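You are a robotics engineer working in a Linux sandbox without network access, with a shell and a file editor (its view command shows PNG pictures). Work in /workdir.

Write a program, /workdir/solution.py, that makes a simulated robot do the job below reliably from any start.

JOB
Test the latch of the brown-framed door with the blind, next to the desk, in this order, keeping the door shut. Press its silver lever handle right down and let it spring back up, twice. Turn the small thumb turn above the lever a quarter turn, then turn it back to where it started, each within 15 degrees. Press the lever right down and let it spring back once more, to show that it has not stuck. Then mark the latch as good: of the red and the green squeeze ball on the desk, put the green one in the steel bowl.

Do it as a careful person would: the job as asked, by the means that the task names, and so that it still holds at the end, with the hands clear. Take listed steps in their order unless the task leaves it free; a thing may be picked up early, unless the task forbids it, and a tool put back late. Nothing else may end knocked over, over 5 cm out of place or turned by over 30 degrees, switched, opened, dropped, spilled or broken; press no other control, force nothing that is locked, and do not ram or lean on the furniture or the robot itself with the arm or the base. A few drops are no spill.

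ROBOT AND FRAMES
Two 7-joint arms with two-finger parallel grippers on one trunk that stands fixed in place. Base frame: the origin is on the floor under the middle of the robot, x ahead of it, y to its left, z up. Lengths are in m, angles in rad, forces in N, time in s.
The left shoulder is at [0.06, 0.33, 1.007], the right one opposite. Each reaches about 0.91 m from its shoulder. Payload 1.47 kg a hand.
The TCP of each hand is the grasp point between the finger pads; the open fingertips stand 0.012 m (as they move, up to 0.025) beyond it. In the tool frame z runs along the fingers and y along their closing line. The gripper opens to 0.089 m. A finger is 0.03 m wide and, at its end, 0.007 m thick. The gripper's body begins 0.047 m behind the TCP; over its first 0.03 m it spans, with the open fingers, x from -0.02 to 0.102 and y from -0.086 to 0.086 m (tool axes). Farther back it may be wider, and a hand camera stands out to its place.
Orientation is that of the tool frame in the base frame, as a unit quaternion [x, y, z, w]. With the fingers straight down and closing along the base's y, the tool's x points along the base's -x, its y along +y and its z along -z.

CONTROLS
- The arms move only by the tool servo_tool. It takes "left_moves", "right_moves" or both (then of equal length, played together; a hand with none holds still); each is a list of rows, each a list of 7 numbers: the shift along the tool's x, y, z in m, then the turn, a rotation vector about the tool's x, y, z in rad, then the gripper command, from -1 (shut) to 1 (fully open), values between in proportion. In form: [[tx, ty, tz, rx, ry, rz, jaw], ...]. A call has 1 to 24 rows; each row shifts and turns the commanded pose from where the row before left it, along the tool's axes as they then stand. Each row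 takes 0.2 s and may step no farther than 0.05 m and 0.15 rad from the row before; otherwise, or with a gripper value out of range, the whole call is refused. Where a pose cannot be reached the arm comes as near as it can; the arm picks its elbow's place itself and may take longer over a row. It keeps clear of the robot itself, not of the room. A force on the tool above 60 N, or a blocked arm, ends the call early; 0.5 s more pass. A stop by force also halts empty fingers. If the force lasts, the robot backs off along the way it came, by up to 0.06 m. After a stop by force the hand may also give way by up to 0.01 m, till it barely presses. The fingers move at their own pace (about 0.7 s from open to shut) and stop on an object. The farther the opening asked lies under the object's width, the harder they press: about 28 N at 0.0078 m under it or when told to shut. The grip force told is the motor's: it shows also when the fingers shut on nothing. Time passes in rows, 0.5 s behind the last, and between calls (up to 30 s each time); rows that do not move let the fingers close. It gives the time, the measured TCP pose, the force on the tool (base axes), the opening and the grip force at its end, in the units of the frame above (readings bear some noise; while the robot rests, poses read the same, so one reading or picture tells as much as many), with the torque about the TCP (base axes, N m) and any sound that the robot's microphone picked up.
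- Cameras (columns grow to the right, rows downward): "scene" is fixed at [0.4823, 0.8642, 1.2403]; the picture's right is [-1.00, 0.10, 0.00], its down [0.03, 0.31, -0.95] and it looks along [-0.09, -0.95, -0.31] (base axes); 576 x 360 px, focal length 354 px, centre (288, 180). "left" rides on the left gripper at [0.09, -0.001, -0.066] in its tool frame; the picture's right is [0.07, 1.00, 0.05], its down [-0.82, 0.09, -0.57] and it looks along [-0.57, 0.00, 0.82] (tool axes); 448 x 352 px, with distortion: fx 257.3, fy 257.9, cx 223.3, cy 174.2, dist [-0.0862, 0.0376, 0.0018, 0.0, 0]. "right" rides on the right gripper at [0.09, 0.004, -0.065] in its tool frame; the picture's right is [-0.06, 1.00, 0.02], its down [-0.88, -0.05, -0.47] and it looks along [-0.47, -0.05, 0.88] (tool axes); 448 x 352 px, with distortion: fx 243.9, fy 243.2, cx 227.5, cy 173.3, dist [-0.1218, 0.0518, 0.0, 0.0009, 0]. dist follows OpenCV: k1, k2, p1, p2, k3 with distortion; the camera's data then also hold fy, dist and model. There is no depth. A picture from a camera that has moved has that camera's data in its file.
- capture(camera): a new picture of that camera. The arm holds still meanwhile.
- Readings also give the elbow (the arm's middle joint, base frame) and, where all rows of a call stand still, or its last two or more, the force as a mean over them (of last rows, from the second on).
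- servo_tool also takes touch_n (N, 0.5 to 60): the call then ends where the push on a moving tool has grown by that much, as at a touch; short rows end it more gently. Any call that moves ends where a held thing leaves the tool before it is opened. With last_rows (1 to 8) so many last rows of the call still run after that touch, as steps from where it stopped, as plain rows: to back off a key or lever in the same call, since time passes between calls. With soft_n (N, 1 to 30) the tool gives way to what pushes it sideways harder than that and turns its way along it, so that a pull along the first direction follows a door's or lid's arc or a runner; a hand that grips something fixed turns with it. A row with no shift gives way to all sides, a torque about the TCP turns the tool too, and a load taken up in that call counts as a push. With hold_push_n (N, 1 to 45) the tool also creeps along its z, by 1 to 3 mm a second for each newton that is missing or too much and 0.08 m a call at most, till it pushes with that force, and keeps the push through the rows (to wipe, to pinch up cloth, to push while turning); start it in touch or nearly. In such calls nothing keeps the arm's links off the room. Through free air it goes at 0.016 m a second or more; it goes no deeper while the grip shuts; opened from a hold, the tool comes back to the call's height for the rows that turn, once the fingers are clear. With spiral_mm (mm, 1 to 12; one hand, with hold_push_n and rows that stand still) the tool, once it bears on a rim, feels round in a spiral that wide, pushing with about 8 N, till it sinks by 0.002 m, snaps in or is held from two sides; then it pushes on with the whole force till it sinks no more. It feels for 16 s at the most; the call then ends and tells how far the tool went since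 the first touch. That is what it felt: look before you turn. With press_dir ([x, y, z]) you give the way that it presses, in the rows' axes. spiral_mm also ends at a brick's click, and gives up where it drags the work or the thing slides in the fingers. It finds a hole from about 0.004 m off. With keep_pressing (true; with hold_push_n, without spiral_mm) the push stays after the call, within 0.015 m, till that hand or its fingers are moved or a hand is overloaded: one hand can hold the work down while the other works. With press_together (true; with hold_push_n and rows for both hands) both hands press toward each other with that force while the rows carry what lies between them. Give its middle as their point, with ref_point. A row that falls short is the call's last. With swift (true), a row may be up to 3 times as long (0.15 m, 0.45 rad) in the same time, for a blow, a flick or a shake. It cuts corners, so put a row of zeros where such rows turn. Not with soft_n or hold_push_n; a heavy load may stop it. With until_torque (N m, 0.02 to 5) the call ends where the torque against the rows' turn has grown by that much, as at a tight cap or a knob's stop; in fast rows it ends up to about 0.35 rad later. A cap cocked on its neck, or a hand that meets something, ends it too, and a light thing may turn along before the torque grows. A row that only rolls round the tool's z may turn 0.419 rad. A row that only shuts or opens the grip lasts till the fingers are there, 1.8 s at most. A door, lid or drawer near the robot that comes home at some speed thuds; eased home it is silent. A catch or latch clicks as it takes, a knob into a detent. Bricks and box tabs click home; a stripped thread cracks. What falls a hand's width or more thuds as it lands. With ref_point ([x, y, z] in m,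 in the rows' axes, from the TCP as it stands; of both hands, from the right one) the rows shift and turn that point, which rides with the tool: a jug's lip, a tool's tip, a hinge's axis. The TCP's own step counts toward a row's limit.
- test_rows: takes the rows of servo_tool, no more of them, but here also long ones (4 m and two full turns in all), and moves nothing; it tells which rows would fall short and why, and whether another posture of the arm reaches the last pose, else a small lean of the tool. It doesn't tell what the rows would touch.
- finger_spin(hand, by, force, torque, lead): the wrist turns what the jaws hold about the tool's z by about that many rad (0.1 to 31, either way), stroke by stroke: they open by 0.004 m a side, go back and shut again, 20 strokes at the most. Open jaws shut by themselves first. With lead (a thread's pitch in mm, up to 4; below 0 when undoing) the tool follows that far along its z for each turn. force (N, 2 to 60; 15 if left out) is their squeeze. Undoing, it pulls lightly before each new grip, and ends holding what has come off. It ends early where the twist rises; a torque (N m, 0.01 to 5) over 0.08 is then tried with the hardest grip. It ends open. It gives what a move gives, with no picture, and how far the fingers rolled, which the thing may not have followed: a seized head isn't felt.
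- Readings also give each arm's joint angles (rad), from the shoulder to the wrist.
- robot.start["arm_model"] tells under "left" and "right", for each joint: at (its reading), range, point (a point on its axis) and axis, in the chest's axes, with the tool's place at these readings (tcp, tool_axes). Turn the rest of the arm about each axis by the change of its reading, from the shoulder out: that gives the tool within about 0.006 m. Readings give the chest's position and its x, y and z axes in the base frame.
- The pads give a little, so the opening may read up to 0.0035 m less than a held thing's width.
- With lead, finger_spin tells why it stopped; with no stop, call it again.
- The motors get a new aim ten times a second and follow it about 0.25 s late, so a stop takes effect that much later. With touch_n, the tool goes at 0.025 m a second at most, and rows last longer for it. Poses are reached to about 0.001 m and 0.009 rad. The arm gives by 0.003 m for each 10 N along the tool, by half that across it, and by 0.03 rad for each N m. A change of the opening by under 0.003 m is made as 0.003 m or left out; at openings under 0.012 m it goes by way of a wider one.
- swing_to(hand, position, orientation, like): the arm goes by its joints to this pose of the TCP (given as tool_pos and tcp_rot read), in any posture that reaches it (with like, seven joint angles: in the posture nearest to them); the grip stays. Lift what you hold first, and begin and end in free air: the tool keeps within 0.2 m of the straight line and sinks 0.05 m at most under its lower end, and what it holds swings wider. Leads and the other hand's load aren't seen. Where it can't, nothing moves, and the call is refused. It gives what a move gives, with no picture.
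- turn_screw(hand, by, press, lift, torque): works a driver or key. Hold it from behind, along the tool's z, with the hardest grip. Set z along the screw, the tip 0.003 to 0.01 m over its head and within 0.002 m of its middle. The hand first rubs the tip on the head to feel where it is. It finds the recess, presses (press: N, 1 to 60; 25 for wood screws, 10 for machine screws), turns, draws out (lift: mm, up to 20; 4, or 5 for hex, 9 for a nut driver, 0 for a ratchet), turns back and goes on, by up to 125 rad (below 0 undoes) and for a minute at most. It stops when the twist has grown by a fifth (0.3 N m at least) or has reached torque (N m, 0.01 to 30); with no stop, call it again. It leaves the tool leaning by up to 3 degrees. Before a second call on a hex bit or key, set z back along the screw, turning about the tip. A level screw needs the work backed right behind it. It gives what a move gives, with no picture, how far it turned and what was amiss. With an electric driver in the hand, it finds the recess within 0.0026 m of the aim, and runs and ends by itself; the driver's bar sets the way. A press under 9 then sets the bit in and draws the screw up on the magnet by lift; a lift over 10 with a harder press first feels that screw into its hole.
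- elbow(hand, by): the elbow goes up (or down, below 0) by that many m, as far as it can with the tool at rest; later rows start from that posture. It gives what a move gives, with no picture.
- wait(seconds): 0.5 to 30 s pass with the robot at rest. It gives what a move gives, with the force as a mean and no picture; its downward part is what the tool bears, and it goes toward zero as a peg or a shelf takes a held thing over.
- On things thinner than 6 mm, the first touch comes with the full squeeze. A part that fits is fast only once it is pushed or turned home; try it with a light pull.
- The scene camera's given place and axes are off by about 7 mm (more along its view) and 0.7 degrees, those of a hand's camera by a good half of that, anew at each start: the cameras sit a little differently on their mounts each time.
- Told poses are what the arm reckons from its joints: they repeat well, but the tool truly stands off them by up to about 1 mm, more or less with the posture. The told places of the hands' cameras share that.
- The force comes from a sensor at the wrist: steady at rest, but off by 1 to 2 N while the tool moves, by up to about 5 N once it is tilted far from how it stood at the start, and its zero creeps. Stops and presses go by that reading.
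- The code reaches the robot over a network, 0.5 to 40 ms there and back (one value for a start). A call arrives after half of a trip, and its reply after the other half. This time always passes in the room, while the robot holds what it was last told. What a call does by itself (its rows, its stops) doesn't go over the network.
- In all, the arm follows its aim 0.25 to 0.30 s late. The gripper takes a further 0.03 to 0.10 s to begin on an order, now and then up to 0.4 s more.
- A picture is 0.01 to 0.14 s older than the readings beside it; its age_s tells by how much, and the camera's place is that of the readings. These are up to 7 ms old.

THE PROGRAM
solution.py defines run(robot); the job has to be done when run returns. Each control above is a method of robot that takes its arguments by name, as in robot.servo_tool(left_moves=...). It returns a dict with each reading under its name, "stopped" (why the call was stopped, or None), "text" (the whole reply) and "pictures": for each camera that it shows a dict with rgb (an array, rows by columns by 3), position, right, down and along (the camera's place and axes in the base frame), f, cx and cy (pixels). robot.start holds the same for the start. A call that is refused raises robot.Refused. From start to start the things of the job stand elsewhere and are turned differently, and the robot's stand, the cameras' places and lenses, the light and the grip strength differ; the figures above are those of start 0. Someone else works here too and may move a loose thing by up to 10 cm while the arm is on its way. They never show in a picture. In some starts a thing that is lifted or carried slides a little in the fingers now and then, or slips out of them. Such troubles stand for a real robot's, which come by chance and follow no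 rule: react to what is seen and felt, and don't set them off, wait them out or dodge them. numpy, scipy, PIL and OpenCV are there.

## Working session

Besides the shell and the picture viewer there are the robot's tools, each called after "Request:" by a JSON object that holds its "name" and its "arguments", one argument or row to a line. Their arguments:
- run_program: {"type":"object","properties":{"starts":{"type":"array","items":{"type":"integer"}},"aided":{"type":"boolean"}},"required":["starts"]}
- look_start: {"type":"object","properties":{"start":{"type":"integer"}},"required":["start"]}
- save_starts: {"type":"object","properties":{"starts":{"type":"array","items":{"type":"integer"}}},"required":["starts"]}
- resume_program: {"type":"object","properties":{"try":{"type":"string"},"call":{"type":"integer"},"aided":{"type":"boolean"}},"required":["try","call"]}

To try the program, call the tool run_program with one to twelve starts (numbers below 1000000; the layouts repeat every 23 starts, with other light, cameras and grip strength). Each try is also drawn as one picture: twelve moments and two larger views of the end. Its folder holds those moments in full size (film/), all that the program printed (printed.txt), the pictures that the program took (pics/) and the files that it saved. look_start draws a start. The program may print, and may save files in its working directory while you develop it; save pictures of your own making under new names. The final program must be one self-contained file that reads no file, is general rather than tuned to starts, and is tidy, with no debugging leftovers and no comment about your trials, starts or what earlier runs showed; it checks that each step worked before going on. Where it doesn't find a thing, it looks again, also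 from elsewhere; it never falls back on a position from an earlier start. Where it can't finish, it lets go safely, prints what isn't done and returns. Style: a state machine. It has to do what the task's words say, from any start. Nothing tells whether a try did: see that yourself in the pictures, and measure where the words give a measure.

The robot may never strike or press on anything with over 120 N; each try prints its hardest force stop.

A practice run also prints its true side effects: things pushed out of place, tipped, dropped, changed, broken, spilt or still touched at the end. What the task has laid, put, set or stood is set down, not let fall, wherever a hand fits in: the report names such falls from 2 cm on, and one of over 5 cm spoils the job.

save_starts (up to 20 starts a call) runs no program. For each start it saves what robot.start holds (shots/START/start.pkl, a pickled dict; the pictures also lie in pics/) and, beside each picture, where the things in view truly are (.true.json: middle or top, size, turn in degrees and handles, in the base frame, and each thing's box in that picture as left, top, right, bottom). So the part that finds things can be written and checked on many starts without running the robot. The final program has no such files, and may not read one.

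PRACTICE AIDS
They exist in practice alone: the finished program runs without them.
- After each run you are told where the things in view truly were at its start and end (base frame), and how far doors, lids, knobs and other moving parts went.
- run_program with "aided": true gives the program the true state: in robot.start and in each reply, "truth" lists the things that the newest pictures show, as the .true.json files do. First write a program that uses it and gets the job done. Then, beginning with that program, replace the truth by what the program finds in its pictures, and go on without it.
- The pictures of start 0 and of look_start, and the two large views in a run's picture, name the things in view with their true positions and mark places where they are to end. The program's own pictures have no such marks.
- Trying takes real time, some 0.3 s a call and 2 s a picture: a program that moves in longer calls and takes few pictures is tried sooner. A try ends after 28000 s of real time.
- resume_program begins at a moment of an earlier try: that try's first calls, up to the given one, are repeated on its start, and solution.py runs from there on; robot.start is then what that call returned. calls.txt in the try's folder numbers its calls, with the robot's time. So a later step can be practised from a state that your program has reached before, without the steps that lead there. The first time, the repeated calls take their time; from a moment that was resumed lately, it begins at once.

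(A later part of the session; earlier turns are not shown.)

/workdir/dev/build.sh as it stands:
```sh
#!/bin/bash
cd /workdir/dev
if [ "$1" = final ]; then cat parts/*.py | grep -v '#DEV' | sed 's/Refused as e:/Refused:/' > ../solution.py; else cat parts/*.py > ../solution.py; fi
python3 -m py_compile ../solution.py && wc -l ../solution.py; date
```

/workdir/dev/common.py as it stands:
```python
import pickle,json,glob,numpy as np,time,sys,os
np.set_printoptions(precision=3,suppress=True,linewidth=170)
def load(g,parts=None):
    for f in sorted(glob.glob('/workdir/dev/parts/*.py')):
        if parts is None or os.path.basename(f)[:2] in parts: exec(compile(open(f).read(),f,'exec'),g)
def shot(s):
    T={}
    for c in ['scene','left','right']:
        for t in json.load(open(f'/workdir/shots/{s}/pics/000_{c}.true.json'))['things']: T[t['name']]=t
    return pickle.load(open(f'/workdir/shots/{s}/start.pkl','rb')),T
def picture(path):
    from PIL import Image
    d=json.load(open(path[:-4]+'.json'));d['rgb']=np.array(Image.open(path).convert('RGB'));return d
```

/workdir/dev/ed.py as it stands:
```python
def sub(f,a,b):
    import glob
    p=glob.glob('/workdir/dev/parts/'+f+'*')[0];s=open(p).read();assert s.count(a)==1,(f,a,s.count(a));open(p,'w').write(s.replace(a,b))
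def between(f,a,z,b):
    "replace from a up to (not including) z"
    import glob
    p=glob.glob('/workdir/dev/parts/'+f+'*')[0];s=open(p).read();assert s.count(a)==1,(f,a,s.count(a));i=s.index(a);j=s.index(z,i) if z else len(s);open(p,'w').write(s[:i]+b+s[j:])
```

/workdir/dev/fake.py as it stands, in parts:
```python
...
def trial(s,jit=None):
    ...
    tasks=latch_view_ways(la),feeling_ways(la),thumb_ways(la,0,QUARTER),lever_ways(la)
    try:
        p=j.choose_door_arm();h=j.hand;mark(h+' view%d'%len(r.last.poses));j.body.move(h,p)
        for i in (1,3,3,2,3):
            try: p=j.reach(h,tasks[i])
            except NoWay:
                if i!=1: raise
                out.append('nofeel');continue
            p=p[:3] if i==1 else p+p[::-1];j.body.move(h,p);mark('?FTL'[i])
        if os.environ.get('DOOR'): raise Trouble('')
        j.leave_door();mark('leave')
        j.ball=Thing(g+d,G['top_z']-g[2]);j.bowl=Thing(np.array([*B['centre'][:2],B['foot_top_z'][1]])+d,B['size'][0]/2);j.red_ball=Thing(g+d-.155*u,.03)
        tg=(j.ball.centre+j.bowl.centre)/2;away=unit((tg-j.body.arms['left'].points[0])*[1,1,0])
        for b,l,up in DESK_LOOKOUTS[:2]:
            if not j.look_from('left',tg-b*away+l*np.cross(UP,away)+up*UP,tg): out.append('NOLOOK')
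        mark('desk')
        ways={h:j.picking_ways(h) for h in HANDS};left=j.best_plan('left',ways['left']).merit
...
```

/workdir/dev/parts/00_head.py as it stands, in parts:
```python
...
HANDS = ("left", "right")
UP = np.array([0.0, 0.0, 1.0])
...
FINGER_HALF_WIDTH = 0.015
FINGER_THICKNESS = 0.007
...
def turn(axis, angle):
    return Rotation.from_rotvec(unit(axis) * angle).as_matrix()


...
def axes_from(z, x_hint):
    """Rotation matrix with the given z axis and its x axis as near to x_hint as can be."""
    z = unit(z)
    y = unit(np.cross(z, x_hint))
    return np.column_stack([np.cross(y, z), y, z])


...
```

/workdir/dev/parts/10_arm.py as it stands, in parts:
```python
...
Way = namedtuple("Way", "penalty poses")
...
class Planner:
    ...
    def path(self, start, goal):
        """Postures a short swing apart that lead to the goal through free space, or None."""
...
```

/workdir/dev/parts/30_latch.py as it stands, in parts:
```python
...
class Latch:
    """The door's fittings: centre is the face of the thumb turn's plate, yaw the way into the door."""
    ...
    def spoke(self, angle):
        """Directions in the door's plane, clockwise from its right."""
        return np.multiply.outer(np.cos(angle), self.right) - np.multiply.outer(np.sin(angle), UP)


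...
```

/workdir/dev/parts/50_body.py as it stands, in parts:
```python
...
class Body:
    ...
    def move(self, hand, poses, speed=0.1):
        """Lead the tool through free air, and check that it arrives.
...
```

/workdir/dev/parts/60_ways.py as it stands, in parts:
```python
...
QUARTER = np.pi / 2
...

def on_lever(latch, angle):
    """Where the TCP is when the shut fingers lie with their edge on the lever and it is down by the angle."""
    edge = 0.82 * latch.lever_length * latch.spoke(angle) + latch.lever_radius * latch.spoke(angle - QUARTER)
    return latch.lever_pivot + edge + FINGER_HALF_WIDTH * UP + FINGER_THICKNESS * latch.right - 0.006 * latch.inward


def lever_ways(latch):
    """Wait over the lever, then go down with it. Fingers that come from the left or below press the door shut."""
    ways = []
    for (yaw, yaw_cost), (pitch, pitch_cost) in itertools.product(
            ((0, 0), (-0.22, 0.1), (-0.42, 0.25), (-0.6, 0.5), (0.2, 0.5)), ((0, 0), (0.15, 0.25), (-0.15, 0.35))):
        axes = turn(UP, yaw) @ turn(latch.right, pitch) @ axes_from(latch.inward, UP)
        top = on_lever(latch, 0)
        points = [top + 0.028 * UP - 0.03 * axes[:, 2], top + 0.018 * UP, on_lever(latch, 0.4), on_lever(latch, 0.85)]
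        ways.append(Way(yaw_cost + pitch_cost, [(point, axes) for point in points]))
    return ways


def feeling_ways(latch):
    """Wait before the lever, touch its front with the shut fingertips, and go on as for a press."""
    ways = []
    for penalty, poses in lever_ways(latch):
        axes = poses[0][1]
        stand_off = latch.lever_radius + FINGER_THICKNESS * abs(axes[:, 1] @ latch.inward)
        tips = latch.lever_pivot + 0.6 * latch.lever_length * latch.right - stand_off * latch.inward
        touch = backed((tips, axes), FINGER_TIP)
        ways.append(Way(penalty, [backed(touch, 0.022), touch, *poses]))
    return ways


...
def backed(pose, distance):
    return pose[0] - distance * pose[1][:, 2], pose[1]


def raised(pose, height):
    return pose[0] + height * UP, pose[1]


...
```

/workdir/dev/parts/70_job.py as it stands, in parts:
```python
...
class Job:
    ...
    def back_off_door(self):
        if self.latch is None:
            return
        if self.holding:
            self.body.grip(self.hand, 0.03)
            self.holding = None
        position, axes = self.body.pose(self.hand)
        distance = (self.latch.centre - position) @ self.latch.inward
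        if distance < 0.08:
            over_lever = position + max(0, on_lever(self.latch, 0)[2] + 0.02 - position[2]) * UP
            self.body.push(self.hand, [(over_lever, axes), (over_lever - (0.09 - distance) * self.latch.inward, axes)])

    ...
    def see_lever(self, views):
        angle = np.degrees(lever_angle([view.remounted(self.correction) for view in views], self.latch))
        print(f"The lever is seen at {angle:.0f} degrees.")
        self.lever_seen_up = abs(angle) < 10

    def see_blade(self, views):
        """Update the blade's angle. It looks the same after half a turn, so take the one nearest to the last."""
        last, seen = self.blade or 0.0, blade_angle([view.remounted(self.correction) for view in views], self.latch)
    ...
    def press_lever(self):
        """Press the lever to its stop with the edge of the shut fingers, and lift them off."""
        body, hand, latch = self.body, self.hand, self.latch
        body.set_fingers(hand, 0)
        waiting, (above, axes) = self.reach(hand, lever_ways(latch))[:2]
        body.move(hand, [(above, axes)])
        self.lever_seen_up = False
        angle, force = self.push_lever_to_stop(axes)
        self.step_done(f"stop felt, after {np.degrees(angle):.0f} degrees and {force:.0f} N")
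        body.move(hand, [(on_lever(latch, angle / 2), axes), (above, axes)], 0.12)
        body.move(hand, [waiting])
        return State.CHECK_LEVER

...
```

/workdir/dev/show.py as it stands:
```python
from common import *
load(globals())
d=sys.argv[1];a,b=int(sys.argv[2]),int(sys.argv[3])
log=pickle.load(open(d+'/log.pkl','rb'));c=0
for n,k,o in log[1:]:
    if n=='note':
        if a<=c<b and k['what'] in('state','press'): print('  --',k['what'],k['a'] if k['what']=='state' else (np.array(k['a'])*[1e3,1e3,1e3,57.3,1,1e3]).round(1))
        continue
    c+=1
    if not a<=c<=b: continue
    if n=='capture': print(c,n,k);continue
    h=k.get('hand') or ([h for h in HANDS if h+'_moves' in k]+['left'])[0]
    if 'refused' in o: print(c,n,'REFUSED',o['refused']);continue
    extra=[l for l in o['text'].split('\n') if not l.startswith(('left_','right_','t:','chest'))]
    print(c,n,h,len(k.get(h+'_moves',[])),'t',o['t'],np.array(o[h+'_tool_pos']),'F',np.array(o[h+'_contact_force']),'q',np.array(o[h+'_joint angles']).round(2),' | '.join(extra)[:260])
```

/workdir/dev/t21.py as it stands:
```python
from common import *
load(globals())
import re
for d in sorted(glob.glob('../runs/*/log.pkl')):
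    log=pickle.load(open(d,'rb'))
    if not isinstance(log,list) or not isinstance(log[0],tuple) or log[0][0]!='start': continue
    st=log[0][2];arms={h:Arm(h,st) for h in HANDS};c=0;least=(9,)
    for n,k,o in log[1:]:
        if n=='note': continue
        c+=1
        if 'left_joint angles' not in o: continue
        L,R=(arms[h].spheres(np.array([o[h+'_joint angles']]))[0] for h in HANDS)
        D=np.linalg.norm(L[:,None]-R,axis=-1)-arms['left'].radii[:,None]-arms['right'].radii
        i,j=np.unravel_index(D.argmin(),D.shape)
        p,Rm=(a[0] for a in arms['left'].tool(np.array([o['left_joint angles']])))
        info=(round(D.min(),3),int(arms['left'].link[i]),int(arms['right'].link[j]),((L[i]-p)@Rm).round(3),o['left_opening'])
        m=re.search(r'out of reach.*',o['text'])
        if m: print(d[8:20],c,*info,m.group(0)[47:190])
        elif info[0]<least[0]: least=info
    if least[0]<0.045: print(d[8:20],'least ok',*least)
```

```bash
cd /workdir/dev && cat > press.py <<'EOF'
from common import *
load(globals())
for d in sys.argv[2:]:
    log=pickle.load(open(d+'/log.pkl','rb'));c=0;k0=0;print(d)
    for i,(n,k,o) in enumerate(log):
        if n!='note': c+=1;continue
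        if k['what']=='latch': la=Latch(*k['a'][:4]);B=np.array([la.right,la.inward,UP])
        if k['what']=='press':
            o=log[i-1][2];h=[h for h in HANDS if h+'_moves' in log[i-1][1]][0];R=Rotation.from_quat(o[h+'_tcp_rot']).as_matrix()
            if log[i-2][0]!='note':
                k0+=1;p=log[i-2][2];F0=np.array(p[h+'_contact_force']);T0=np.array(p[h+'_wrist_torque'])
                if str(k0) in sys.argv[1]: print(' press',k0,'call',c-1,'t',o['t'],h,'z',B@R[:,2],'q',np.round(o[h+'_joint angles'],2),'size %.4f'%la.size)
            F=o[h+'_contact_force']-F0;T=o[h+'_wrist_torque']-T0;Ft,Tt=F@R,T@R;r=np.cross(Ft,Tt)/(F@F);r=r+Ft*(-.015-r[0])/Ft[0]
            if str(k0) in sys.argv[1]: print('   ',(np.array(k['a'])*[1e3,1e3,1e3,57.3,1,1e3]).round(1),'F',(B@F).round(1),'at',(1e3*r[1:]).round(0),'thud' if 'thud' in o['text'] else '')
EOF
python3 press.py 1 ../runs/018_start39 ../runs/018_start16; python3 press.py 15 ../runs/018_start36; ls ../runs/018_start39/film
```

```text
../runs/018_start39
 press 1 call 37 t 68.7 left z [0.564 0.826 0.016] q [ 1.01  0.95  0.48  1.56 -0.16 -0.86 -0.3 ] size 0.0669
    [ 91.3  -5.4 -11.1  11.9  17.7  18. ] F [ 1.8 -3.  17.3] at [-32. -20.] 
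    [ 91.4  -5.6 -13.5  13.4  25.2  25.6] F [ 2.6 -4.9 24.6] at [-45. -30.] 
    [ 87.8  -7.7 -31.3  24.6  21.4  17.8] F [ -1.2 -11.9  17.8] at [-19.   2.] 
    [ 86.9  -7.9 -34.6  26.6  25.9  22.9] F [ -0.1 -14.1  21.7] at [-23.  -5.] 
    [ 84.4  -7.7 -42.   31.3  28.1  24.1] F [ -0.2 -16.7  22.6] at [-10.  -0.] 
    [ 83.7  -7.1 -45.1  33.1  30.7  25.3] F [ -0.4 -19.   24.1] at [-9. -2.] 
    [ 83.6  -6.1 -48.6  34.9  30.1  25.9] F [  2.2 -18.2  23.9] at [-10.  -2.] 
    [ 82.8  -6.  -51.6  36.6  31.4  27.1] F [  2.9 -18.6  25.1] at [-9. -4.] 
    [ 80.9  -5.9 -54.4  38.6  31.4  28.1] F [  4.4 -17.3  25.8] at [-8. -5.] 
../runs/018_start16
 press 1 call 38 t 61.9 left z [0.561 0.828 0.005] q [ 0.74  1.17  1.04  1.59 -0.08 -0.82 -0.88] size 0.0667
    [ 91.   -6.4 -15.1  14.4  15.   14. ] F [ 2.3 -3.9 14.3] at [-44. -26.] 
    [ 88.4  -8.  -27.   21.9  14.4  11.8] F [-0.1 -8.6 11.5] at [-21.  -5.] 
    [ 87.   -7.4 -32.6  25.4  17.1  14.3] F [  0.6 -10.2  13.7] at [-28.  -7.] 
    [ 85.1  -7.6 -39.1  29.5  21.1  16.2] F [  0.1 -13.7  16. ] at [-30.  -4.] 
    [ 83.4  -6.5 -46.4  33.9  20.6  16.5] F [  1.5 -13.7  15.3] at [-9. -3.] 
    [ 82.3  -5.7 -50.5  36.3  21.   16.3] F [  2.  -13.1  16.3] at [-8. -4.] 
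    [ 81.   -5.6 -52.7  37.8  21.1  17.5] F [  3.  -12.5  16.7] at [-9. -5.] 
    [ 79.6  -5.4 -54.8  39.3  22.5  19. ] F [  3.6 -13.5  17.7] at [-12.  -6.] thud
    [ 78.8  -5.5 -56.7  40.4  24.2  21.1] F [  5.8 -12.   20.2] at [-17.  -8.] 
    [ 78.8  -5.6 -56.7  40.4  28.1  25.4] F [  8.1 -12.2  24. ] at [-16.  -9.] 
    [ 78.8  -5.7 -56.7  40.4  32.4  29.8] F [ 11.  -11.5  28.2] at [-17. -10.] 
../runs/018_start36
 press 1 call 34 t 58.0 right z [0.552 0.834 0.001] q [-0.77 -0.86  0.82  2.72  1.95 -1.01 -1.07] size 0.0769
    [102.3  -8.2 -25.2  18.8  24.3   8.7] F [  5.7 -10.9  20.9] at [-37. -23.] 
    [100.8  -8.3 -30.1  21.6  24.4   8.4] F [  5.4 -14.3  19. ] at [-27. -14.] 
    [ 99.9  -8.3 -33.7  23.6  27.2   9.3] F [  6.2 -18.1  19.4] at [-29. -13.] 
    [ 99.   -8.1 -36.7  25.3  30.7  10.5] F [  7.1 -20.6  21.7] at [-33. -13.] 
    [ 97.8  -8.  -40.2  27.3  33.5  11.4] F [  7.9 -23.3  22.8] at [-33. -11.] 
    [ 96.8  -8.  -43.5  29.2  37.3  12.5] F [  9.2 -26.6  24.4] at [-34. -12.] 
    [ 95.2  -7.7 -46.9  31.2  40.1  13.4] F [  8.9 -29.5  25.6] at [-33.  -9.] 
    [ 94.3  -7.7 -48.8  32.3  43.2  14.1] F [  8.7 -33.8  25.4] at [-31.  -7.] 
    [ 93.1  -7.4 -50.8  33.6  44.3  14.7] F [  8.  -36.1  24.3] at [-27.  -5.] 
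    [ 92.   -6.7 -53.2  35.   45.2  14.7] F [  7.4 -37.8  23.8] at [-22.  -2.] 
    [ 91.4  -6.5 -54.5  35.7  46.4  15.4] F [  7.5 -38.9  24.2] at [-18.  -3.] 
    [ 90.9  -6.  -56.1  36.6  47.3  15.6] F [  7.  -39.5  25.2] at [-19.  -4.] 
    [ 89.9  -5.8 -57.7  37.6  46.5  15.6] F [  7.8 -38.2  25.4] at [-16.  -4.] 
    [ 89.1  -5.4 -59.6  38.7  46.4  15.3] F [  8.2 -37.5  26.1] at [-14.  -4.] 
    [ 88.2  -4.6 -61.4  39.7  47.1  14.7] F [  9.2 -37.   27.6] at [-14.  -8.] thud
    [ 87.6  -4.5 -62.3  40.3  49.5  15.2] F [ 10.4 -38.5  29.3] at [-15. -10.] 
    [ 87.2  -4.6 -63.   40.8  51.9  16. ] F [ 11.2 -38.4  33. ] at [-14. -10.] 
    [ 87.2  -4.6 -63.   40.7  56.2  17.5] F [ 15.  -37.6  38.9] at [-14. -11.] 
 press 5 call 170 t 227.2 right z [ 0.397  0.907 -0.136] q [-0.59 -0.96  0.59  2.67  2.07 -0.88 -1.42] size 0.0767
    [102.1  -5.2 -26.7  19.6  15.9   6.4] F [ 3.6  1.8 15.4] at [-5.  2.] 
    [101.4  -5.3 -30.1  21.5  16.8   7. ] F [ 4.3  0.8 16.2] at [-5.  2.] 
    [100.3  -5.3 -33.9  23.7  18.    7.2] F [ 5.2 -1.1 17.2] at [-4.  1.] 
    [ 98.9  -5.  -37.4  25.7  19.    7.4] F [ 5.5 -1.  18.1] at [-5.  1.] 
    [ 97.9  -5.2 -40.9  27.6  19.8   7.7] F [ 5.8 -0.9 18.9] at [-5.  2.] 
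    [ 96.1  -5.  -44.5  29.8  20.8   7.8] F [ 6.5 -1.4 19.7] at [-5.  3.] 
    [ 95.5  -5.1 -46.2  30.8  21.6   8. ] F [ 6.7 -1.  20.5] at [-5.  1.] 
    [ 94.6  -5.1 -47.8  31.8  22.6   8.2] F [ 8.1 -0.6 21.1] at [-8.  0.] 
    [ 94.3  -5.2 -48.8  32.3  23.5   9.1] F [ 7.6 -0.7 22.2] at [-9. -1.] 
    [ 93.4  -5.2 -50.8  33.5  24.5   8.9] F [ 8.  -0.8 23.1] at [-10.  -2.] 
    [ 92.2  -4.9 -52.7  34.7  25.3   8.7] F [ 9.  -2.7 23.5] at [-10.  -3.] 
    [ 91.3  -5.2 -54.5  35.8  25.8   8.8] F [ 9.6 -2.9 23.8] at [-10.  -3.] 
    [ 90.7  -5.1 -55.6  36.5  26.6   9.5] F [ 9.4 -3.4 24.6] at [-10.  -3.] 
    [ 90.   -5.1 -57.2  37.4  27.3   9.7] F [ 9.8 -3.8 25.2] at [-10.  -4.] 
    [ 89.   -5.1 -58.6  38.3  27.5  10. ] F [10.1 -2.7 25.4] at [-10.  -3.] 
    [ 87.8  -5.2 -60.4  39.5  28.4  10. ] F [10.1 -3.1 26.3] at [-11.  -2.] thud
    [ 86.9  -5.3 -62.   40.4  29.1  10.1] F [10.1 -2.4 27.2] at [-10.  -3.] 
    [ 86.3  -5.4 -63.3  41.2  31.2  10.6] F [11.5 -5.4 28.5] at [-11.  -3.] 
    [ 86.3  -5.4 -63.3  41.2  35.2  12.5] F [13.8 -4.9 32. ] at [-11.  -3.] 
00_0s.png
01_17s.png
02_45s.png
03_62s.png
04_79s.png
05_97s.png
06_109s.png
07_133s.png
08_158s.png
09_188s.png
10_216s.png
11_249s.png
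```

```bash
cd /workdir/dev && cat > e25.py <<'EOF'
from ed import *
between('60','def on_lever(','def feeling_ways(','''def on_lever(latch, angle, axes):
    """The pose in which the shut fingers lie with their edge on the lever and it is down by the angle.

    Fingers that come at a slant stay farther out, so that their joints do not catch on the lever.
    """
    edge = 0.82 * latch.lever_length * latch.spoke(angle) + latch.lever_radius * latch.spoke(angle - QUARTER)
    out = 0.007 + 0.014 * abs(axes[:, 1] @ latch.inward)
    return latch.lever_pivot + edge + FINGER_HALF_WIDTH * UP + FINGER_THICKNESS * latch.right - out * latch.inward, axes


def lever_ways(latch):
    """Wait over the lever, then go down with it. Fingers that come from the left or below press the door shut."""
    ways = []
    for (yaw, yaw_cost), (pitch, pitch_cost) in itertools.product(
            ((0, 0), (-0.22, 0.1), (-0.42, 0.25), (-0.51, 0.55), (-0.6, 0.9), (0.2, 0.5)),
            ((0, 0), (0.15, 0.25), (-0.15, 0.35))):
        axes = turn(UP, yaw) @ turn(latch.right, pitch) @ axes_from(latch.inward, UP)
        top, middle, bottom = (on_lever(latch, angle, axes) for angle in (0, 0.4, 0.85))
        ways.append(Way(yaw_cost + pitch_cost, [backed(raised(top, 0.028), 0.02), raised(top, 0.018), middle, bottom]))
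    return ways


''')
sub('70','on_lever(self.latch, 0)[2] + 0.02 - position[2]','self.latch.lever_pivot[2] + 0.045 - position[2]')
sub('70','''        body.move(hand, [(on_lever(latch, angle / 2), axes), (above, axes)], 0.12)
''','''        lift = on_lever(latch, angle / 2, axes)[0], above
        body.move(hand, [(point + 0.003 * latch.inward, axes) for point in lift], 0.12)
''')
sub('70','''on_lever(latch, 0)
        target, history = on_lever(latch, 0.4) + 0.001''','''on_lever(latch, 0, axes)[0]
        target, history = on_lever(latch, 0.4, axes)[0] + 0.001''')
sub('70','''        print(f"The lever is seen at {angle:.0f} degrees.")
        self.lever_seen_up = abs(angle) < 10
''','''        self.lever_seen_up = abs(angle) < 10
        if self.lever_seen_up:
            print(f"The lever is seen level ({angle:.0f} degrees).")
''')
EOF
python3 e25.py; export OMP_NUM_THREADS=1 OPENBLAS_NUM_THREADS=1 DOOR=1
sed -i "s/mark('?FTL'\[i\])/mark('?FTL'[i]+('%.2f'%np.arcsin(p[0][1][:,2]@la.right) if i!=2 else ''))/" fake.py
(for n in 0 0.02; do echo near $n; NEAR=$n python3 fake.py 16 13 4 ; done > /tmp/a.txt 2>&1 &  for n in 0 0.03 ; do echo near $n; NEAR=$n python3 fake.py 11 2 6; done > /tmp/b.txt 2>&1; wait); cat /tmp/a.txt /tmp/b.txt; ./build.sh
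```

```text
near 0
16 look:9(1.8) left view4:4(1.1) F0.51:0(1.1) L0.51:0(1.2) L0.51:0(1.2) T:3(1.8) L0.51:7(0.8) TROUBLE  20s
13 look:10(1.8) left view4:8(1.1) F0.22:0(1.3) L0.22:0(1.3) L0.22:0(1.3) T:0(1.7) L0.22:0(1.3) TROUBLE  12s
4 look:6(1.8) left view4:8(1.1) F0.22:0(1.3) L0.22:0(1.3) L0.22:0(1.3) T:0(2.2) L0.22:0(1.3) TROUBLE  16s
near 0.02
16 look:9(1.8) right view4:2(0.6) F0.51:1(0.5) L0.51:0(0.6) L0.51:0(0.6) TROUBLE the right arm has no free way to its next place 17s
13 look:10(1.8) left view13:9(1.4) F0.22:0(1.7) L0.22:0(1.8) L0.22:0(1.8) T:0(1.9) L0.22:0(1.7) TROUBLE  13s
4 look:6(1.8) left view4:10(1.1) F0.22:1(1.1) L0.41:0(1.2) L0.41:0(1.2) T:0(2.2) L0.22:0(1.1) TROUBLE  18s
near 0
11 look:5(2.1) right view4:6(0.7) F0.42:2(1.4) L0.42:0(1.7) L0.42:0(1.7) T:5(1.1) L0.42:2(1.3) TROUBLE  12s
2 look:6(2.0) right view13:5(1.3) F0.42:0(1.4) L0.42:0(1.5) L0.42:0(1.5) T:0(1.9) L0.42:0(1.4) TROUBLE  11s
6 look:5(2.0) left view13:6(1.2) F0.42:0(1.4) L0.42:0(1.5) L0.42:0(1.5) T:0(2.1) L0.42:0(1.5) TROUBLE  14s
near 0.03
11 look:5(2.1) right view4:7(0.9) F0.51:1(1.1) L0.51:0(1.4) L0.51:0(1.3) T:7(0.7) L0.51:5(1.0) TROUBLE  13s
2 look:6(2.0) right view13:4(1.1) F0.42:1(1.2) L0.42:0(1.3) L0.42:0(1.3) T:0(1.9) L0.42:0(1.3) TROUBLE  12s
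6 look:5(2.0) left view4:4(1.1) F0.42:5(1.2) L0.42:0(1.6) L0.42:0(1.6) T:6(1.8) L0.42:0(1.3) TROUBLE  14s
1539 ../solution.py
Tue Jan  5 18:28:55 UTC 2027
```

Request:
{"name": "run_program", "arguments": {
  "starts": [39,36,62,48]
}}

```text
start 39: the program ran to its end; ended at 284 s after 177 calls; force stops 0; side effects: none; picture: runs/019_start39/film.png
truly, at the start (base frame, m): courtyard door lever middle [0.283, -0.402, 1.014], turned to -0.0 degrees (shut 0.0, open 40.0); courtyard door thumb turn middle [0.362, -0.401, 1.078], turned to -0.0 degrees (shut 0.0, open 90.0); green squeeze ball middle [0.336, 0.212, 0.771]; steel finger bath bowl middle [0.5, 0.17, 0.768], turned 34.0 degrees; courtyard door middle [0.132, -0.618, 1.103], turned to 0.0 degrees (shut 0.0, open 80.0)
truly, at the end (base frame, m): courtyard door lever middle [0.283, -0.402, 1.014], turned to -0.0 degrees (shut 0.0, open 40.0); courtyard door thumb turn middle [0.362, -0.401, 1.078], turned to -0.0 degrees (shut 0.0, open 90.0); green squeeze ball middle [0.505, 0.168, 0.775]; steel finger bath bowl middle [0.5, 0.17, 0.768], turned 34.0 degrees; red squeeze ball middle [0.445, 0.313, 0.771]; courtyard door middle [0.132, -0.618, 1.103], turned to -0.0 degrees (shut 0.0, open 80.0)
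truly, parts that move: courtyard door lever turns from 0 (shut) to 40 (open) degrees: -0 at the start, -0 to 39.1 on the way, -0 at the end; courtyard door thumb turn turns from 0 (shut) to 90 (open) degrees: -0 at the start, -0 to 89 on the way, -0 at the end; courtyard door turns from 0 (shut) to 80 (open) degrees: 0 at the start, 0 to 0 on the way, -0 at the end; right desk drawer slides from 0 (shut) to 312 (open) mm: 0 at the start, 0 to 0 on the way, 0 at the end; laptop lid turns from 0 (shut) to 115 (open) degrees: -0 at the start, -0 to -0 on the way, -0 at the end
633, -0.40762217,  1.07698854]), size=np.float64(0.06587353142589017)) -47.5
next plan
Thumb turn at [ 0.3352 -0.4076  1.0783]; the door faces -47.6 degrees.
The lever is seen level (1 degrees).
The thumb turn is seen at -1 degrees.
felt 0.002
shove None ht_elbow: [-0.0042, -0.4579, 1.2681]
left joints allow a turn about the tool's z of: [0.0, -1.047]
chest position: [-0.0, 0.0001, 1.007]
chest axes: [[1.0, 0.0, 0.0], [0.0, 1.0, 0.0], [0.0, 0.0, 1.0]]
PRESS_LEVER: the lever's stop was not felt (0 N at -2 degrees)
replan
Thumb turn at [ 0.3358 -0.4093  1.0783]; the door faces -47.6 degrees.
The lever is seen level (0 degrees).
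The thumb turn is seen at -1 degrees.
felt 0.001
shove stopped in row 5 (left hand): the force on the tool changed by as much as was asked; the commanded pose now lies on the row's line, as far along as the tool got  1.0, 0.0001], [-0.0004, -0.0001, 1.0]]
stopped in row 5 (left hand): the force on the tool changed by as much as was asked; the commanded pose now lies on the row's line, as far along as the tool got
First press of the lever: stop felt, after 41 degrees and 30 N.
The lever is seen level (-1 degrees).
shove stopped in row 6 (left hand): the force on the tool changed by as much as was asked; the commanded pose now lies on the row's line, as far along as the tool got  1.0, 0.0001], [-0.0004, -0.0001, 1.0]]
stopped in row 6 (left hand): the force on the tool changed by as much as was asked; the commanded pose now lies on the row's line, as far along as the tool got
Second press of the lever: stop felt, after 41 degrees and 30 N.
The lever is seen level (-2 degrees).
touch -0.00030330383100310904
Quarter turn of the thumb turn: turned by 89 degrees.
The thumb turn is seen at 0 degrees.
Turning the thumb turn back: seen 1 degrees from where it started.
replan
shove stopped in row 6 (left hand): the force on the tool changed by as much as was asked; the commanded pose now lies on the row's line, as far along as the tool got , [0.0, 1.0, 0.0], [-0.0004, 0.0, 1.0]]
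stopped in row 6 (left hand): the force on the tool changed by as much as was asked; the commanded pose now lies on the row's line, as far along as the tool got
Last press of the lever: stop felt, after 42 degrees and 30 N.
The lever is seen level (-2 degrees).
Green ball at [0.338 0.211 0.758], bowl's rim at [0.506 0.168 0.783].
grip 0.0444 3.6
lowered 0.0008
The ball lies 1 mm from the middle of the bowl.
Done: the latch is tested and the green ball lies in the bowl.

start 36: the program ran to its end; ended at 207 s after 130 calls; force stops 0; side effects: none; picture: runs/019_start36/film.png
truly, at the start (base frame, m): courtyard door lever middle [0.31, -0.482, 1.196], turned to -0.0 degrees (shut 0.0, open 40.0); courtyard door thumb turn middle [0.401, -0.479, 1.272], turned to -0.0 degrees (shut 0.0, open 90.0); green squeeze ball middle [0.359, 0.227, 0.909]; steel finger bath bowl middle [0.466, 0.107, 0.909], turned 122.0 degrees; red squeeze ball middle [0.483, 0.345, 0.909]
truly, at the end (base frame, m): courtyard door lever middle [0.31, -0.482, 1.196], turned to -0.0 degrees (shut 0.0, open 40.0); courtyard door thumb turn middle [0.401, -0.479, 1.272], turned to -0.0 degrees (shut 0.0, open 90.0); green squeeze ball middle [0.468, 0.106, 0.914]; steel finger bath bowl middle [0.466, 0.107, 0.909], turned 122.0 degrees; courtyard door middle [0.14, -0.734, 1.301], turned to 0.0 degrees (shut 0.0, open 80.0)
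truly, parts that move: courtyard door lever turns from 0 (shut) to 40 (open) degrees: -0 at the start, -0 to 37.8 on the way, -0 at the end; courtyard door thumb turn turns from 0 (shut) to 90 (open) degrees: -0 at the start, -0 to 89.6 on the way, -0 at the end; courtyard door turns from 0 (shut) to 80 (open) degrees: 0 at the start, 0 to 0.4 on the way, 0 at the end; right desk drawer slides from 0 (shut) to 359 (open) mm: -0 at the start, -0 to -0 on the way, -0 at the end
rough Thing(centre=array([ 0.36230184, -0.47034925,  1.27877263]), size=np.float64(0.07892455827055798)) -46.0
Thumb turn at [ 0.3641 -0.485   1.271 ]; the door faces -46.3 degrees.
The lever is seen level (0 degrees).
The thumb turn is seen at 0 degrees.
felt 0.0047
shove stopped in row 5 (left hand): the force on the tool changed by as much as was asked; the commanded pose now lies on the row's line, as far along as the tool got ], [-0.0005, -0.0001, 1.0]]
heard: thud
stopped in row 5 (left hand): the force on the tool changed by as much as was asked; the commanded pose now lies on the row's line, as far along as the tool got
First press of the lever: stop felt, after 40 degrees and 29 N.
The lever is seen level (1 degrees).
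shove stopped in row 8 (left hand): the force on the tool changed by as much as was asked; the commanded pose now lies on the row's line, as far along as the tool got  0.0], [-0.0005, 0.0, 1.0]]
heard: thud
stopped in row 8 (left hand): the force on the tool changed by as much as was asked; the commanded pose now lies on the row's line, as far along as the tool got
Second press of the lever: stop felt, after 36 degrees and 28 N.
The lever is seen level (1 degrees).
touch 0.0026249426540695597
Quarter turn of the thumb turn: turned by 90 degrees.
The thumb turn is seen at 0 degrees.
Turning the thumb turn back: seen 0 degrees from where it started.
shove stopped in row 11 (left hand): the force on the tool changed by as much as was asked; the commanded pose now lies on the row's line, as far along as the tool got , [-0.0004, -0.0001, 1.0]]
heard: thud
stopped in row 11 (left hand): the force on the tool changed by as much as was asked; the commanded pose now lies on the row's line, as far along as the tool got
Last press of the lever: stop felt, after 30 degrees and 22 N.
The lever is seen level (0 degrees).
Green ball at [0.356 0.228 0.911], bowl's rim at [0.463 0.108 0.942].
grip 0.0533 3.6
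lowered 0.0023
The ball lies 10 mm from the middle of the bowl.
Done: the latch is tested and the green ball lies in the bowl.

start 62: the program ran to its end; ended at 258 s after 159 calls; force stops 0; side effects: none; picture: runs/019_start62/film.png
truly, at the start (base frame, m): courtyard door lever middle [0.283, -0.402, 1.014], turned to -0.0 degrees (shut 0.0, open 40.0); courtyard door thumb turn middle [0.362, -0.401, 1.078], turned to -0.0 degrees (shut 0.0, open 90.0); green squeeze ball middle [0.336, 0.212, 0.771]; steel finger bath bowl middle [0.5, 0.17, 0.768], turned 34.0 degrees; courtyard door middle [0.132, -0.618, 1.103], turned to 0.0 degrees (shut 0.0, open 80.0)
truly, at the end (base frame, m): courtyard door lever middle [0.283, -0.402, 1.014], turned to -0.0 degrees (shut 0.0, open 40.0); courtyard door thumb turn middle [0.362, -0.401, 1.078], turned to -0.0 degrees (shut 0.0, open 90.0); green squeeze ball middle [0.501, 0.168, 0.775]; steel finger bath bowl middle [0.5, 0.17, 0.768], turned 34.0 degrees; red squeeze ball middle [0.445, 0.313, 0.771]; right desk drawer middle [0.507, 0.343, 0.666], slid to 0.0 (shut 0.0, open 0.312); courtyard door middle [0.132, -0.618, 1.103], turned to -0.0 degrees (shut 0.0, open 80.0)
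truly, parts that move: courtyard door lever turns from 0 (shut) to 40 (open) degrees: -0 at the start, -0 to 40 on the way, -0 at the end; courtyard door thumb turn turns from 0 (shut) to 90 (open) degrees: -0 at the start, -0 to 89.9 on the way, -0 at the end; courtyard door turns from 0 (shut) to 80 (open) degrees: 0 at the start, 0 to 0 on the way, -0 at the end; right desk drawer slides from 0 (shut) to 312 (open) mm: 0 at the start, 0 to 0 on the way, 0 at the end; laptop lid turns from 0 (shut) to 115 (open) degrees: -0 at the start, -0 to -0 on the way, -0 at the end
rough Thing(centre=array([ 0.33472056, -0.40593351,  1.08045476]), size=np.float64(0.0666718480720788)) -47.5
Thumb turn at [ 0.3356 -0.4075  1.0782]; the door faces -47.4 degrees.
The lever is seen level (0 degrees).
The thumb turn is seen at 0 degrees.
felt 0.0017
shove None elbow: [-0.0871, -0.4818, 1.2161]
left joints allow a turn about the tool's z of: [0.0, -0.698]
chest position: [-0.0001, 0.0001, 1.007]
chest axes: [[1.0, 0.0, 0.0], [0.0, 1.0, 0.0], [0.0, 0.0, 1.0]]
PRESS_LEVER: the lever's stop was not felt (2 N at 1 degrees)
replan
Thumb turn at [ 0.3361 -0.408   1.0781]; the door faces -47.3 degrees.
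The lever is seen level (-1 degrees).
The thumb turn is seen at 0 degrees.
felt 0.0009
First press of the lever: stop felt, after 42 degrees and 21 N.
The lever is seen level (0 degrees).
Second press of the lever: stop felt, after 42 degrees and 20 N.
The lever is seen level (-1 degrees).
touch 0.0006524357644801489
Quarter turn of the thumb turn: turned by 90 degrees.
The thumb turn is seen at 0 degrees.
Turning the thumb turn back: seen 0 degrees from where it started.
Last press of the lever: stop felt, after 43 degrees and 20 N.
The lever is seen level (0 degrees).
Green ball at [0.336 0.214 0.772], bowl's rim at [0.5   0.171 0.793].
grip 0.044 4.0
lowered 0.0008
The ball lies 2 mm from the middle of the bowl.
Done: the latch is tested and the green ball lies in the bowl.

start 48: the program ran to its end; ended at 193 s after 150 calls; force stops 0; side effects: none; picture: runs/019_start48/film.png
truly, at the start (base frame, m): courtyard door lever middle [0.377, -0.595, 1.117], turned to -0.0 degrees (shut 0.0, open 40.0); courtyard door thumb turn middle [0.466, -0.593, 1.189], turned to -0.0 degrees (shut 0.0, open 90.0); green squeeze ball middle [0.431, 0.098, 0.851]; steel finger bath bowl middle [0.808, -0.06, 0.846], turned -124.0 degrees
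truly, at the end (base frame, m): courtyard door lever middle [0.377, -0.595, 1.117], turned to -0.0 degrees (shut 0.0, open 40.0); courtyard door thumb turn middle [0.466, -0.593, 1.189], turned to -0.0 degrees (shut 0.0, open 90.0); green squeeze ball middle [0.796, -0.059, 0.855]; steel finger bath bowl middle [0.806, -0.06, 0.846], turned -122.0 degrees; red squeeze ball middle [0.553, 0.213, 0.851]; right desk drawer middle [0.622, 0.247, 0.734], slid to 0.0 (shut 0.0, open 0.351); courtyard door middle [0.209, -0.84, 1.216], turned to -0.0 degrees (shut 0.0, open 80.0)
truly, parts that move: courtyard door lever turns from 0 (shut) to 40 (open) degrees: -0 at the start, -0 to 40 on the way, -0 at the end; courtyard door thumb turn turns from 0 (shut) to 90 (open) degrees: -0 at the start, -0 to 90 on the way, -0 at the end; courtyard door turns from 0 (shut) to 80 (open) degrees: 0 at the start, 0 to 0 on the way, -0 at the end; right desk drawer slides from 0 (shut) to 351 (open) mm: 0 at the start, 0 to 0 on the way, 0 at the end
rough Thing(centre=array([ 0.42783205, -0.59925107,  1.18968306]), size=np.float64(0.07392302225436426)) -47.5
Thumb turn at [ 0.4347 -0.5986  1.1902]; the door faces -47.0 degrees.
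The lever is seen level (0 degrees).
The thumb turn is seen at 0 degrees.
felt 0.0044
First press of the lever: stop felt, after 42 degrees and 28 N.
The lever is seen level (1 degrees).
Second press of the lever: stop felt, after 43 degrees and 25 N.
The lever is seen level (1 degrees).
touch -0.00044081540772792483
Quarter turn of the thumb turn: turned by 90 degrees.
The thumb turn is seen at 0 degrees.
Turning the thumb turn back: seen 0 degrees from where it started.
Last press of the lever: stop felt, after 43 degrees and 25 N.
The lever is seen level (2 degrees).
Green ball at [0.43 0.1  0.86], bowl's rim at [ 0.795 -0.054  0.879].
grip 0.0508 4.6
lowered 0.0042
The ball lies 5 mm from the middle of the bowl.
Done: the latch is tested and the green ball lies in the bowl.
```

```bash
cd /workdir/dev && sed -i "s#'../runs/\*/log.pkl'#'../runs/'+sys.argv[1]+'*/log.pkl'#; s#        L,R=(arms#        for h in HANDS: arms[h].set_opening(o[h+'_opening'])\n        L,R=(arms#" t21.py && python3 t21.py 01[89]; python3 press.py 3 ../runs/019_start36 ../runs/019_start62; python3 - <<'EOF'
import sys;sys.path.insert(0,'/workdir/dev')
from common import *
for s in (0,1,13,14,16):
    st,T=shot(s);L=T['courtyard door lever'];n=np.array(L['axis']);u=np.cross(n,[0,0,1]);P=np.array(L['pivot']);size=(np.array(L['handles'][0])-P)@u/.9
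    print(s,'size %.4f'%size,np.array(L['size'])/size,(np.array(L['centre'])-P)@u/size)
EOF
```

```text
019_start39/ 44 0.035 7 0 [ 0.   -0.   -0.15] 0.0  row 3 (row 3: the arm would meet the other arm; short by 0.008 m and 0.0 rad)
019_start39/ 45 0.035 7 0 [ 0.    0.   -0.15] 0.0  row 1 (row 1: the arm would meet the other arm; short by 0.003 m and 0.0 rad)
019_start39/ least ok -0.0 7 7 [ 0.092  0.    -0.07 ] 0.0
019_start62/ 37 0.034 7 0 [-0.   -0.   -0.15] 0.0  row 3 (row 3: the arm would meet the other arm; short by 0.004 m and 0.0 rad)
019_start62/ 38 0.034 7 0 [ 0.    0.   -0.15] 0.0  row 1 (row 1: the arm would meet the other arm; short by 0.004 m and 0.0 rad)
019_start62/ least ok 0.037 7 0 [-0.    0.   -0.15] 0.0
../runs/019_start36
 press 3 call 84 t 134.4 left z [0.413 0.91  0.025] q [ 1.63  1.01 -0.64  0.92  0.12 -0.26  0.42] size 0.0768
    [103.2 -15.  -17.6  14.6  12.6  16. ] F [ 0.2 -0.9 12.6] at [-4. 11.] 
    [101.7 -14.9 -24.5  18.5  14.3  19.2] F [ 0.3 -1.1 14.3] at [-3. 12.] 
    [100.1 -14.  -31.6  22.5  16.4  21.9] F [ 0.2 -3.8 16. ] at [-3. 15.] 
    [ 97.9 -14.2 -38.9  26.6  18.7  24.6] F [ 1.2 -4.  18.2] at [-3. 11.] 
    [ 95.7 -13.9 -45.1  30.2  21.7  28.1] F [ 0.8 -7.7 20.3] at [-4. 11.] 
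../runs/019_start62
 press 3 call 73 t 122.8 left z [0.491 0.871 0.009] q [ 1.63  0.94 -0.42  1.6   0.04 -0.92  0.31] size 0.0668
    [ 89.5 -14.  -23.4  19.5   5.2   5.6] F [-0.5 -2.6  4.5] at [-4. 14.] 
    [ 87.2 -13.5 -32.5  25.3   6.2   6.3] F [-0.4 -2.9  5.5] at [-4. 11.] 
    [ 84.1 -13.3 -41.   30.8   7.6   7.2] F [-0.4 -3.6  6.7] at [-3.  9.] 
    [ 82.1 -13.2 -44.9  33.5   8.3   7.7] F [-0.1 -3.4  7.6] at [-4.  1.] 
    [ 81.1 -13.1 -48.5  35.7   8.8   8.5] F [ 0.2 -3.9  7.9] at [-5.  0.] 
    [ 79.7 -12.9 -51.5  37.6   8.8   9.9] F [ 1.5 -3.7  7.9] at [-8.  2.] 
    [ 77.  -12.9 -55.7  40.7   9.9  10. ] F [ 2.3 -4.4  8.5] at [-10.  -1.] thud
    [ 75.6 -13.  -58.4  42.5  10.9  11.9] F [ 3.  -3.6  9.8] at [-14.   3.] 
    [ 75.6 -13.1 -58.4  42.5  14.7  16.8] F [ 5.2 -3.7 13.3] at [-15.   4.] 
    [ 75.5 -13.2 -58.4  42.5  19.6  21.7] F [ 8.2 -4.1 17.3] at [-16.   0.] Traceback (most recent call last):
  File "<stdin>", line 5, in <module>
KeyError: 'size'
```

```bash
cd /workdir/dev && python3 show.py ../runs/019_start39 10 47 | cut -c1-330 | sed 's/| [a-z]* joints allow.*//; s/[a-z]* joints allow.*//; s/hand out of reach, approached as far as the arm can//'; python3 ana.py 1 ../runs/019_start39 | head -16 | cut -c1-200
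```

```text
10 servo_tool left 12 t 16.8 [0.305 0.035 1.188] F [ 0.1 -3.   1. ] q [ 0.26 -0.24  0.13  1.8  -2.4  -1.22 -1.21] 
11 capture {'camera': 'left'}
  -- state ['MEASURE_LATCH', 'left']
12 servo_tool left 4 t 19.3 [0.305 0.035 1.188] F [ 0.  -2.9  0.8] q [ 0.26 -0.24  0.14  1.8  -2.4  -1.22 -1.21] 
13 servo_tool right 4 t 21.3 [ 0.236 -0.313  1.239] F [0.  0.1 0. ] q [ 1.02 -0.86 -0.29  1.82 -0.26  2.15 -2.46] 
14 swing_to right 0 t 31.8 [ 0.249 -0.293  1.298] F [ 0.4 -0.1  0.1] q [ 0.92 -0.77 -0.19  1.65 -0.28  2.09 -2.56] 
15 swing_to right 0 t 32.8 [ 0.227 -0.329  1.316] F [-0.3  0.5 -0.1] q [ 0.67 -0.82 -0.03  1.66 -0.39  2.12 -2.46] 
16 servo_tool left 6 t 34.7 [ 0.306 -0.059  1.228] F [ 0.2 -4.9  1.1] q [ 0.31 -0.12  0.13  1.88 -1.89 -1.13 -1.  ] 
17 swing_to left 0 t 36.1 [ 0.358 -0.113  1.264] F [ 0.2 -5.5  1. ] q [ 0.35  0.    0.15  1.96 -1.38 -1.03 -0.81] 
18 swing_to left 0 t 41.1 [ 0.338 -0.195  1.265] F [ 0.7 -6.   1. ] q [ 1.91 -0.31 -0.82  2.04  2.29  0.5   2.45] 
19 swing_to left 0 t 42.6 [ 0.325 -0.254  1.204] F [ 0.5 -5.6  1. ] q [ 2.57 -0.24 -1.38  1.99  2.85  0.5   2.57] 
20 swing_to left 0 t 47.4 [ 0.287 -0.284  1.08 ] F [ 0.4 -4.7  0.6] q [-0.9  -0.86  1.74  2.18 -0.3  -0.95  1.02] 
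21 swing_to left 0 t 48.6 [ 0.253 -0.225  1.247] F [ 1.1 -5.3  0.6] q [-0.58 -0.69  1.42  2.28 -0.19 -1.04  0.85] 
22 swing_to left 0 t 49.8 [ 0.279 -0.139  1.327] F [ 0.8 -5.5  0.7] q [-0.22 -0.42  1.12  2.38 -0.06 -1.13  0.55] 
23 swing_to left 0 t 50.9 [ 0.307 -0.148  1.328] F [ 0.6 -5.3  0.4] q [ 0.14 -0.18  0.88  2.32  0.02 -1.04  0.32] 
24 swing_to left 0 t 52.3 [ 0.326 -0.208  1.237] F [ 0.9 -5.   0.6] q [ 0.52  0.09  0.65  2.26  0.1  -0.96  0.03] 
25 swing_to left 0 t 53.5 [ 0.288 -0.283  1.08 ] F [ 0.6 -4.6  0.6] q [ 0.89  0.36  0.42  2.21  0.16 -0.89 -0.23] 
26 servo_tool left 4 t 55.5 [ 0.287 -0.283  1.08 ] F [ 0.6 -4.5  0.8] q [ 0.89  0.35  0.42  2.21  0.16 -0.89 -0.23] 
27 servo_tool left 1 t 56.3 [ 0.287 -0.283  1.08 ] F [ 0.6 -4.5  0.8] q [ 0.89  0.35  0.42  2.21  0.16 -0.89 -0.23] 
28 capture {'camera': 'left'}
29 servo_tool left 3 t 57.6 [ 0.243 -0.324  1.081] F [ 0.4 -4.7  0.8] q [ 1.05  0.44  0.43  2.07  0.36 -0.88 -0.39] 
30 capture {'camera': 'left'}
31 servo_tool left 14 t 61.0 [ 0.287 -0.283  1.07 ] F [ 0.7 -4.8  0.8] q [ 1.23  0.35  0.03  2.22  0.1  -0.9  -1.64] 
32 capture {'camera': 'left'}
33 servo_tool left 10 t 63.6 [ 0.316 -0.256  1.081] F [ 0.5 -4.6  0.9] q [ 0.91  0.3   0.27  2.27  0.   -0.89 -0.48] 
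34 capture {'camera': 'left'}
  -- state ['FEEL_LEVER', 'left']
35 servo_tool left 4 t 66.5 [ 0.316 -0.256  1.081] F [ 0.5 -4.7  1. ] q [ 0.91  0.3   0.27  2.27  0.   -0.89 -0.48] 
36 servo_tool left 8 t 70.0 [ 0.235 -0.365  1.014] F [ 0.7 -5.   0.8] q [ 1.01  0.75  0.42  1.91 -0.02 -1.04 -0.27] 
37 servo_tool left 20 t 73.1 [ 0.241 -0.389  1.014] F [ 0.  -4.5  0.8] q [ 1.03  0.81  0.41  1.79 -0.02 -0.98 -0.28] 
38 servo_tool left 6 t 75.0 [ 0.217 -0.411  1.066] F [ 0.5 -5.3  1.1] q [ 1.09  0.74  0.42  1.73  0.09 -0.87 -0.34] 
39 capture {'camera': 'left'}
  -- state ['PRESS_LEVER', 'left']
40 servo_tool right 4 t 78.7 [ 0.204 -0.284  1.303] F [ 0.3 -0.1  0.1] q [ 0.75 -0.77  0.11  1.68 -0.41  2.19 -2.57] 
41 swing_to right 0 t 79.8 [ 0.282 -0.249  1.307] F [0.2 0.3 0.3] q [ 1.06 -0.68 -0.13  1.63 -0.45  2.03 -2.57] 
42 servo_tool left 2 t 80.9 [ 0.217 -0.415  1.065] F [ 0.6 -5.1  0.7] q [ 1.18  0.75  0.38  1.67  0.27 -0.89 -0.44] 
43 servo_tool left 2 t 81.9 [ 0.223 -0.433  1.056] F [ 0.7 -5.2  1.1] q [ 1.2   0.83  0.37  1.57  0.26 -0.86 -0.45] 
44 servo_tool left 7 t 83.1 [ 0.224 -0.433  1.04 ] F [ 0.6 -5.   0.9] q [ 1.2   0.86  0.37  1.57  0.24 -0.89 -0.44] left : row 3 (row 3: the arm would meet the other arm; short by 0.008 m and 0.0 rad) 
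  -- press [ 92.  -12.5  11.1  -2.    0.3  40.1]
45 servo_tool left 13 t 83.9 [ 0.224 -0.433  1.039] F [ 0.7 -4.9  0.6] q [ 1.2   0.86  0.37  1.57  0.24 -0.89 -0.43] left : row 1 (row 1: the arm would meet the other arm; short by 0.003 m and 0.0 rad) 
46 servo_tool left 8 t 86.0 [ 0.2   -0.408  1.148] F [ 0.3 -4.9  0.7] q [ 1.24  0.58  0.36  1.68  0.43 -0.76 -0.52] 
  -- state ['MEASURE_LATCH', 'left']
47 servo_tool left 8 t 97.1 [ 0.282 -0.283  1.171] F [ 0.5 -4.6  0.9] q [ 0.91  0.15  0.4   2.15  0.22 -0.63 -0.22] 
0.0 ['FIND_DOOR', 'left']
  reach left 1.96 [ 0.72 -0.57 -0.36  1.97  0.81  1.2  -2.52] ease 1.00 z [ 0.1  -0.89 -0.44] x [-0.95 -0.22  0.22] swings 0
  reach left 1.74 [ 0.23 -0.24  0.16  1.8  -2.4  -1.22 -1.21] ease 1.00 z [ 0.09 -0.69 -0.71] x [-0.06  0.71 -0.7 ] swings 6
16.8 ['MEASURE_LATCH', 'left']
21.3 [{'left': [np.float64(1.7238644412880664), np.float64(0.9743633720508362), np.float64(1.742903908815165)], 'right': [np.float64(1.139809616845637), np.float64(0.7819238635893899), np.float64(0.93
/019_start39 MEASURE_LATCH off left [ 0.57  0.12  0.21  2.04 -0.86 -0.99 -0.63] D 4.97 dd 0.182 oth 0.103 ease 1.00
/019_start39 MEASURE_LATCH off left [ 0.7   0.24  0.36  2.12 -0.34 -0.94 -0.45] D 5.31 dd 0.182 oth 0.067 ease 1.00
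/019_start39 MEASURE_LATCH off left [ 0.82  0.37  0.5   2.2   0.18 -0.89 -0.27] D 2.81 dd 0.230 oth 0.109 ease 1.00
  reach left 1.12 [ 0.9   0.35  0.41  2.21  0.16 -0.88 -0.23] ease 1.00 z [ 0.38 -0.92 -0.1 ] x [ 0.04 -0.09  1.  ] swings 11
63.6 ['FEEL_LEVER', 'left']
  reach left 1.16 [ 1.02  0.75  0.4   1.91 -0.03 -1.04 -0.26] ease 1.00 z [ 0.23 -0.97  0.  ] x [0. 0. 1.] swings 0
75.0 ['PRESS_LEVER', 'left']
  reach left 1.27 [ 1.19  0.75  0.38  1.67  0.28 -0.9  -0.44] ease 1.00 z [ 0.31 -0.95  0.  ] x [0. 0. 1.] swings 1
86.0 ['MEASURE_LATCH', 'left']
86.0 [{'left': [np.float64(2.053396216049589), np.float64(1.2503946484630992), np.float64(1.7377225600348685)], 'right': [np.float64(1.1321569484272898), np.float64(0.7041060708639648), np.float64(0.8
  reach left 1.45 [ 0.91  0.35  0.41  2.2   0.16 -0.88 -0.23] ease 1.00 z [ 0.38 -0.92 -0.1 ] x [ 0.04 -0.09  1.  ] swings 0
```

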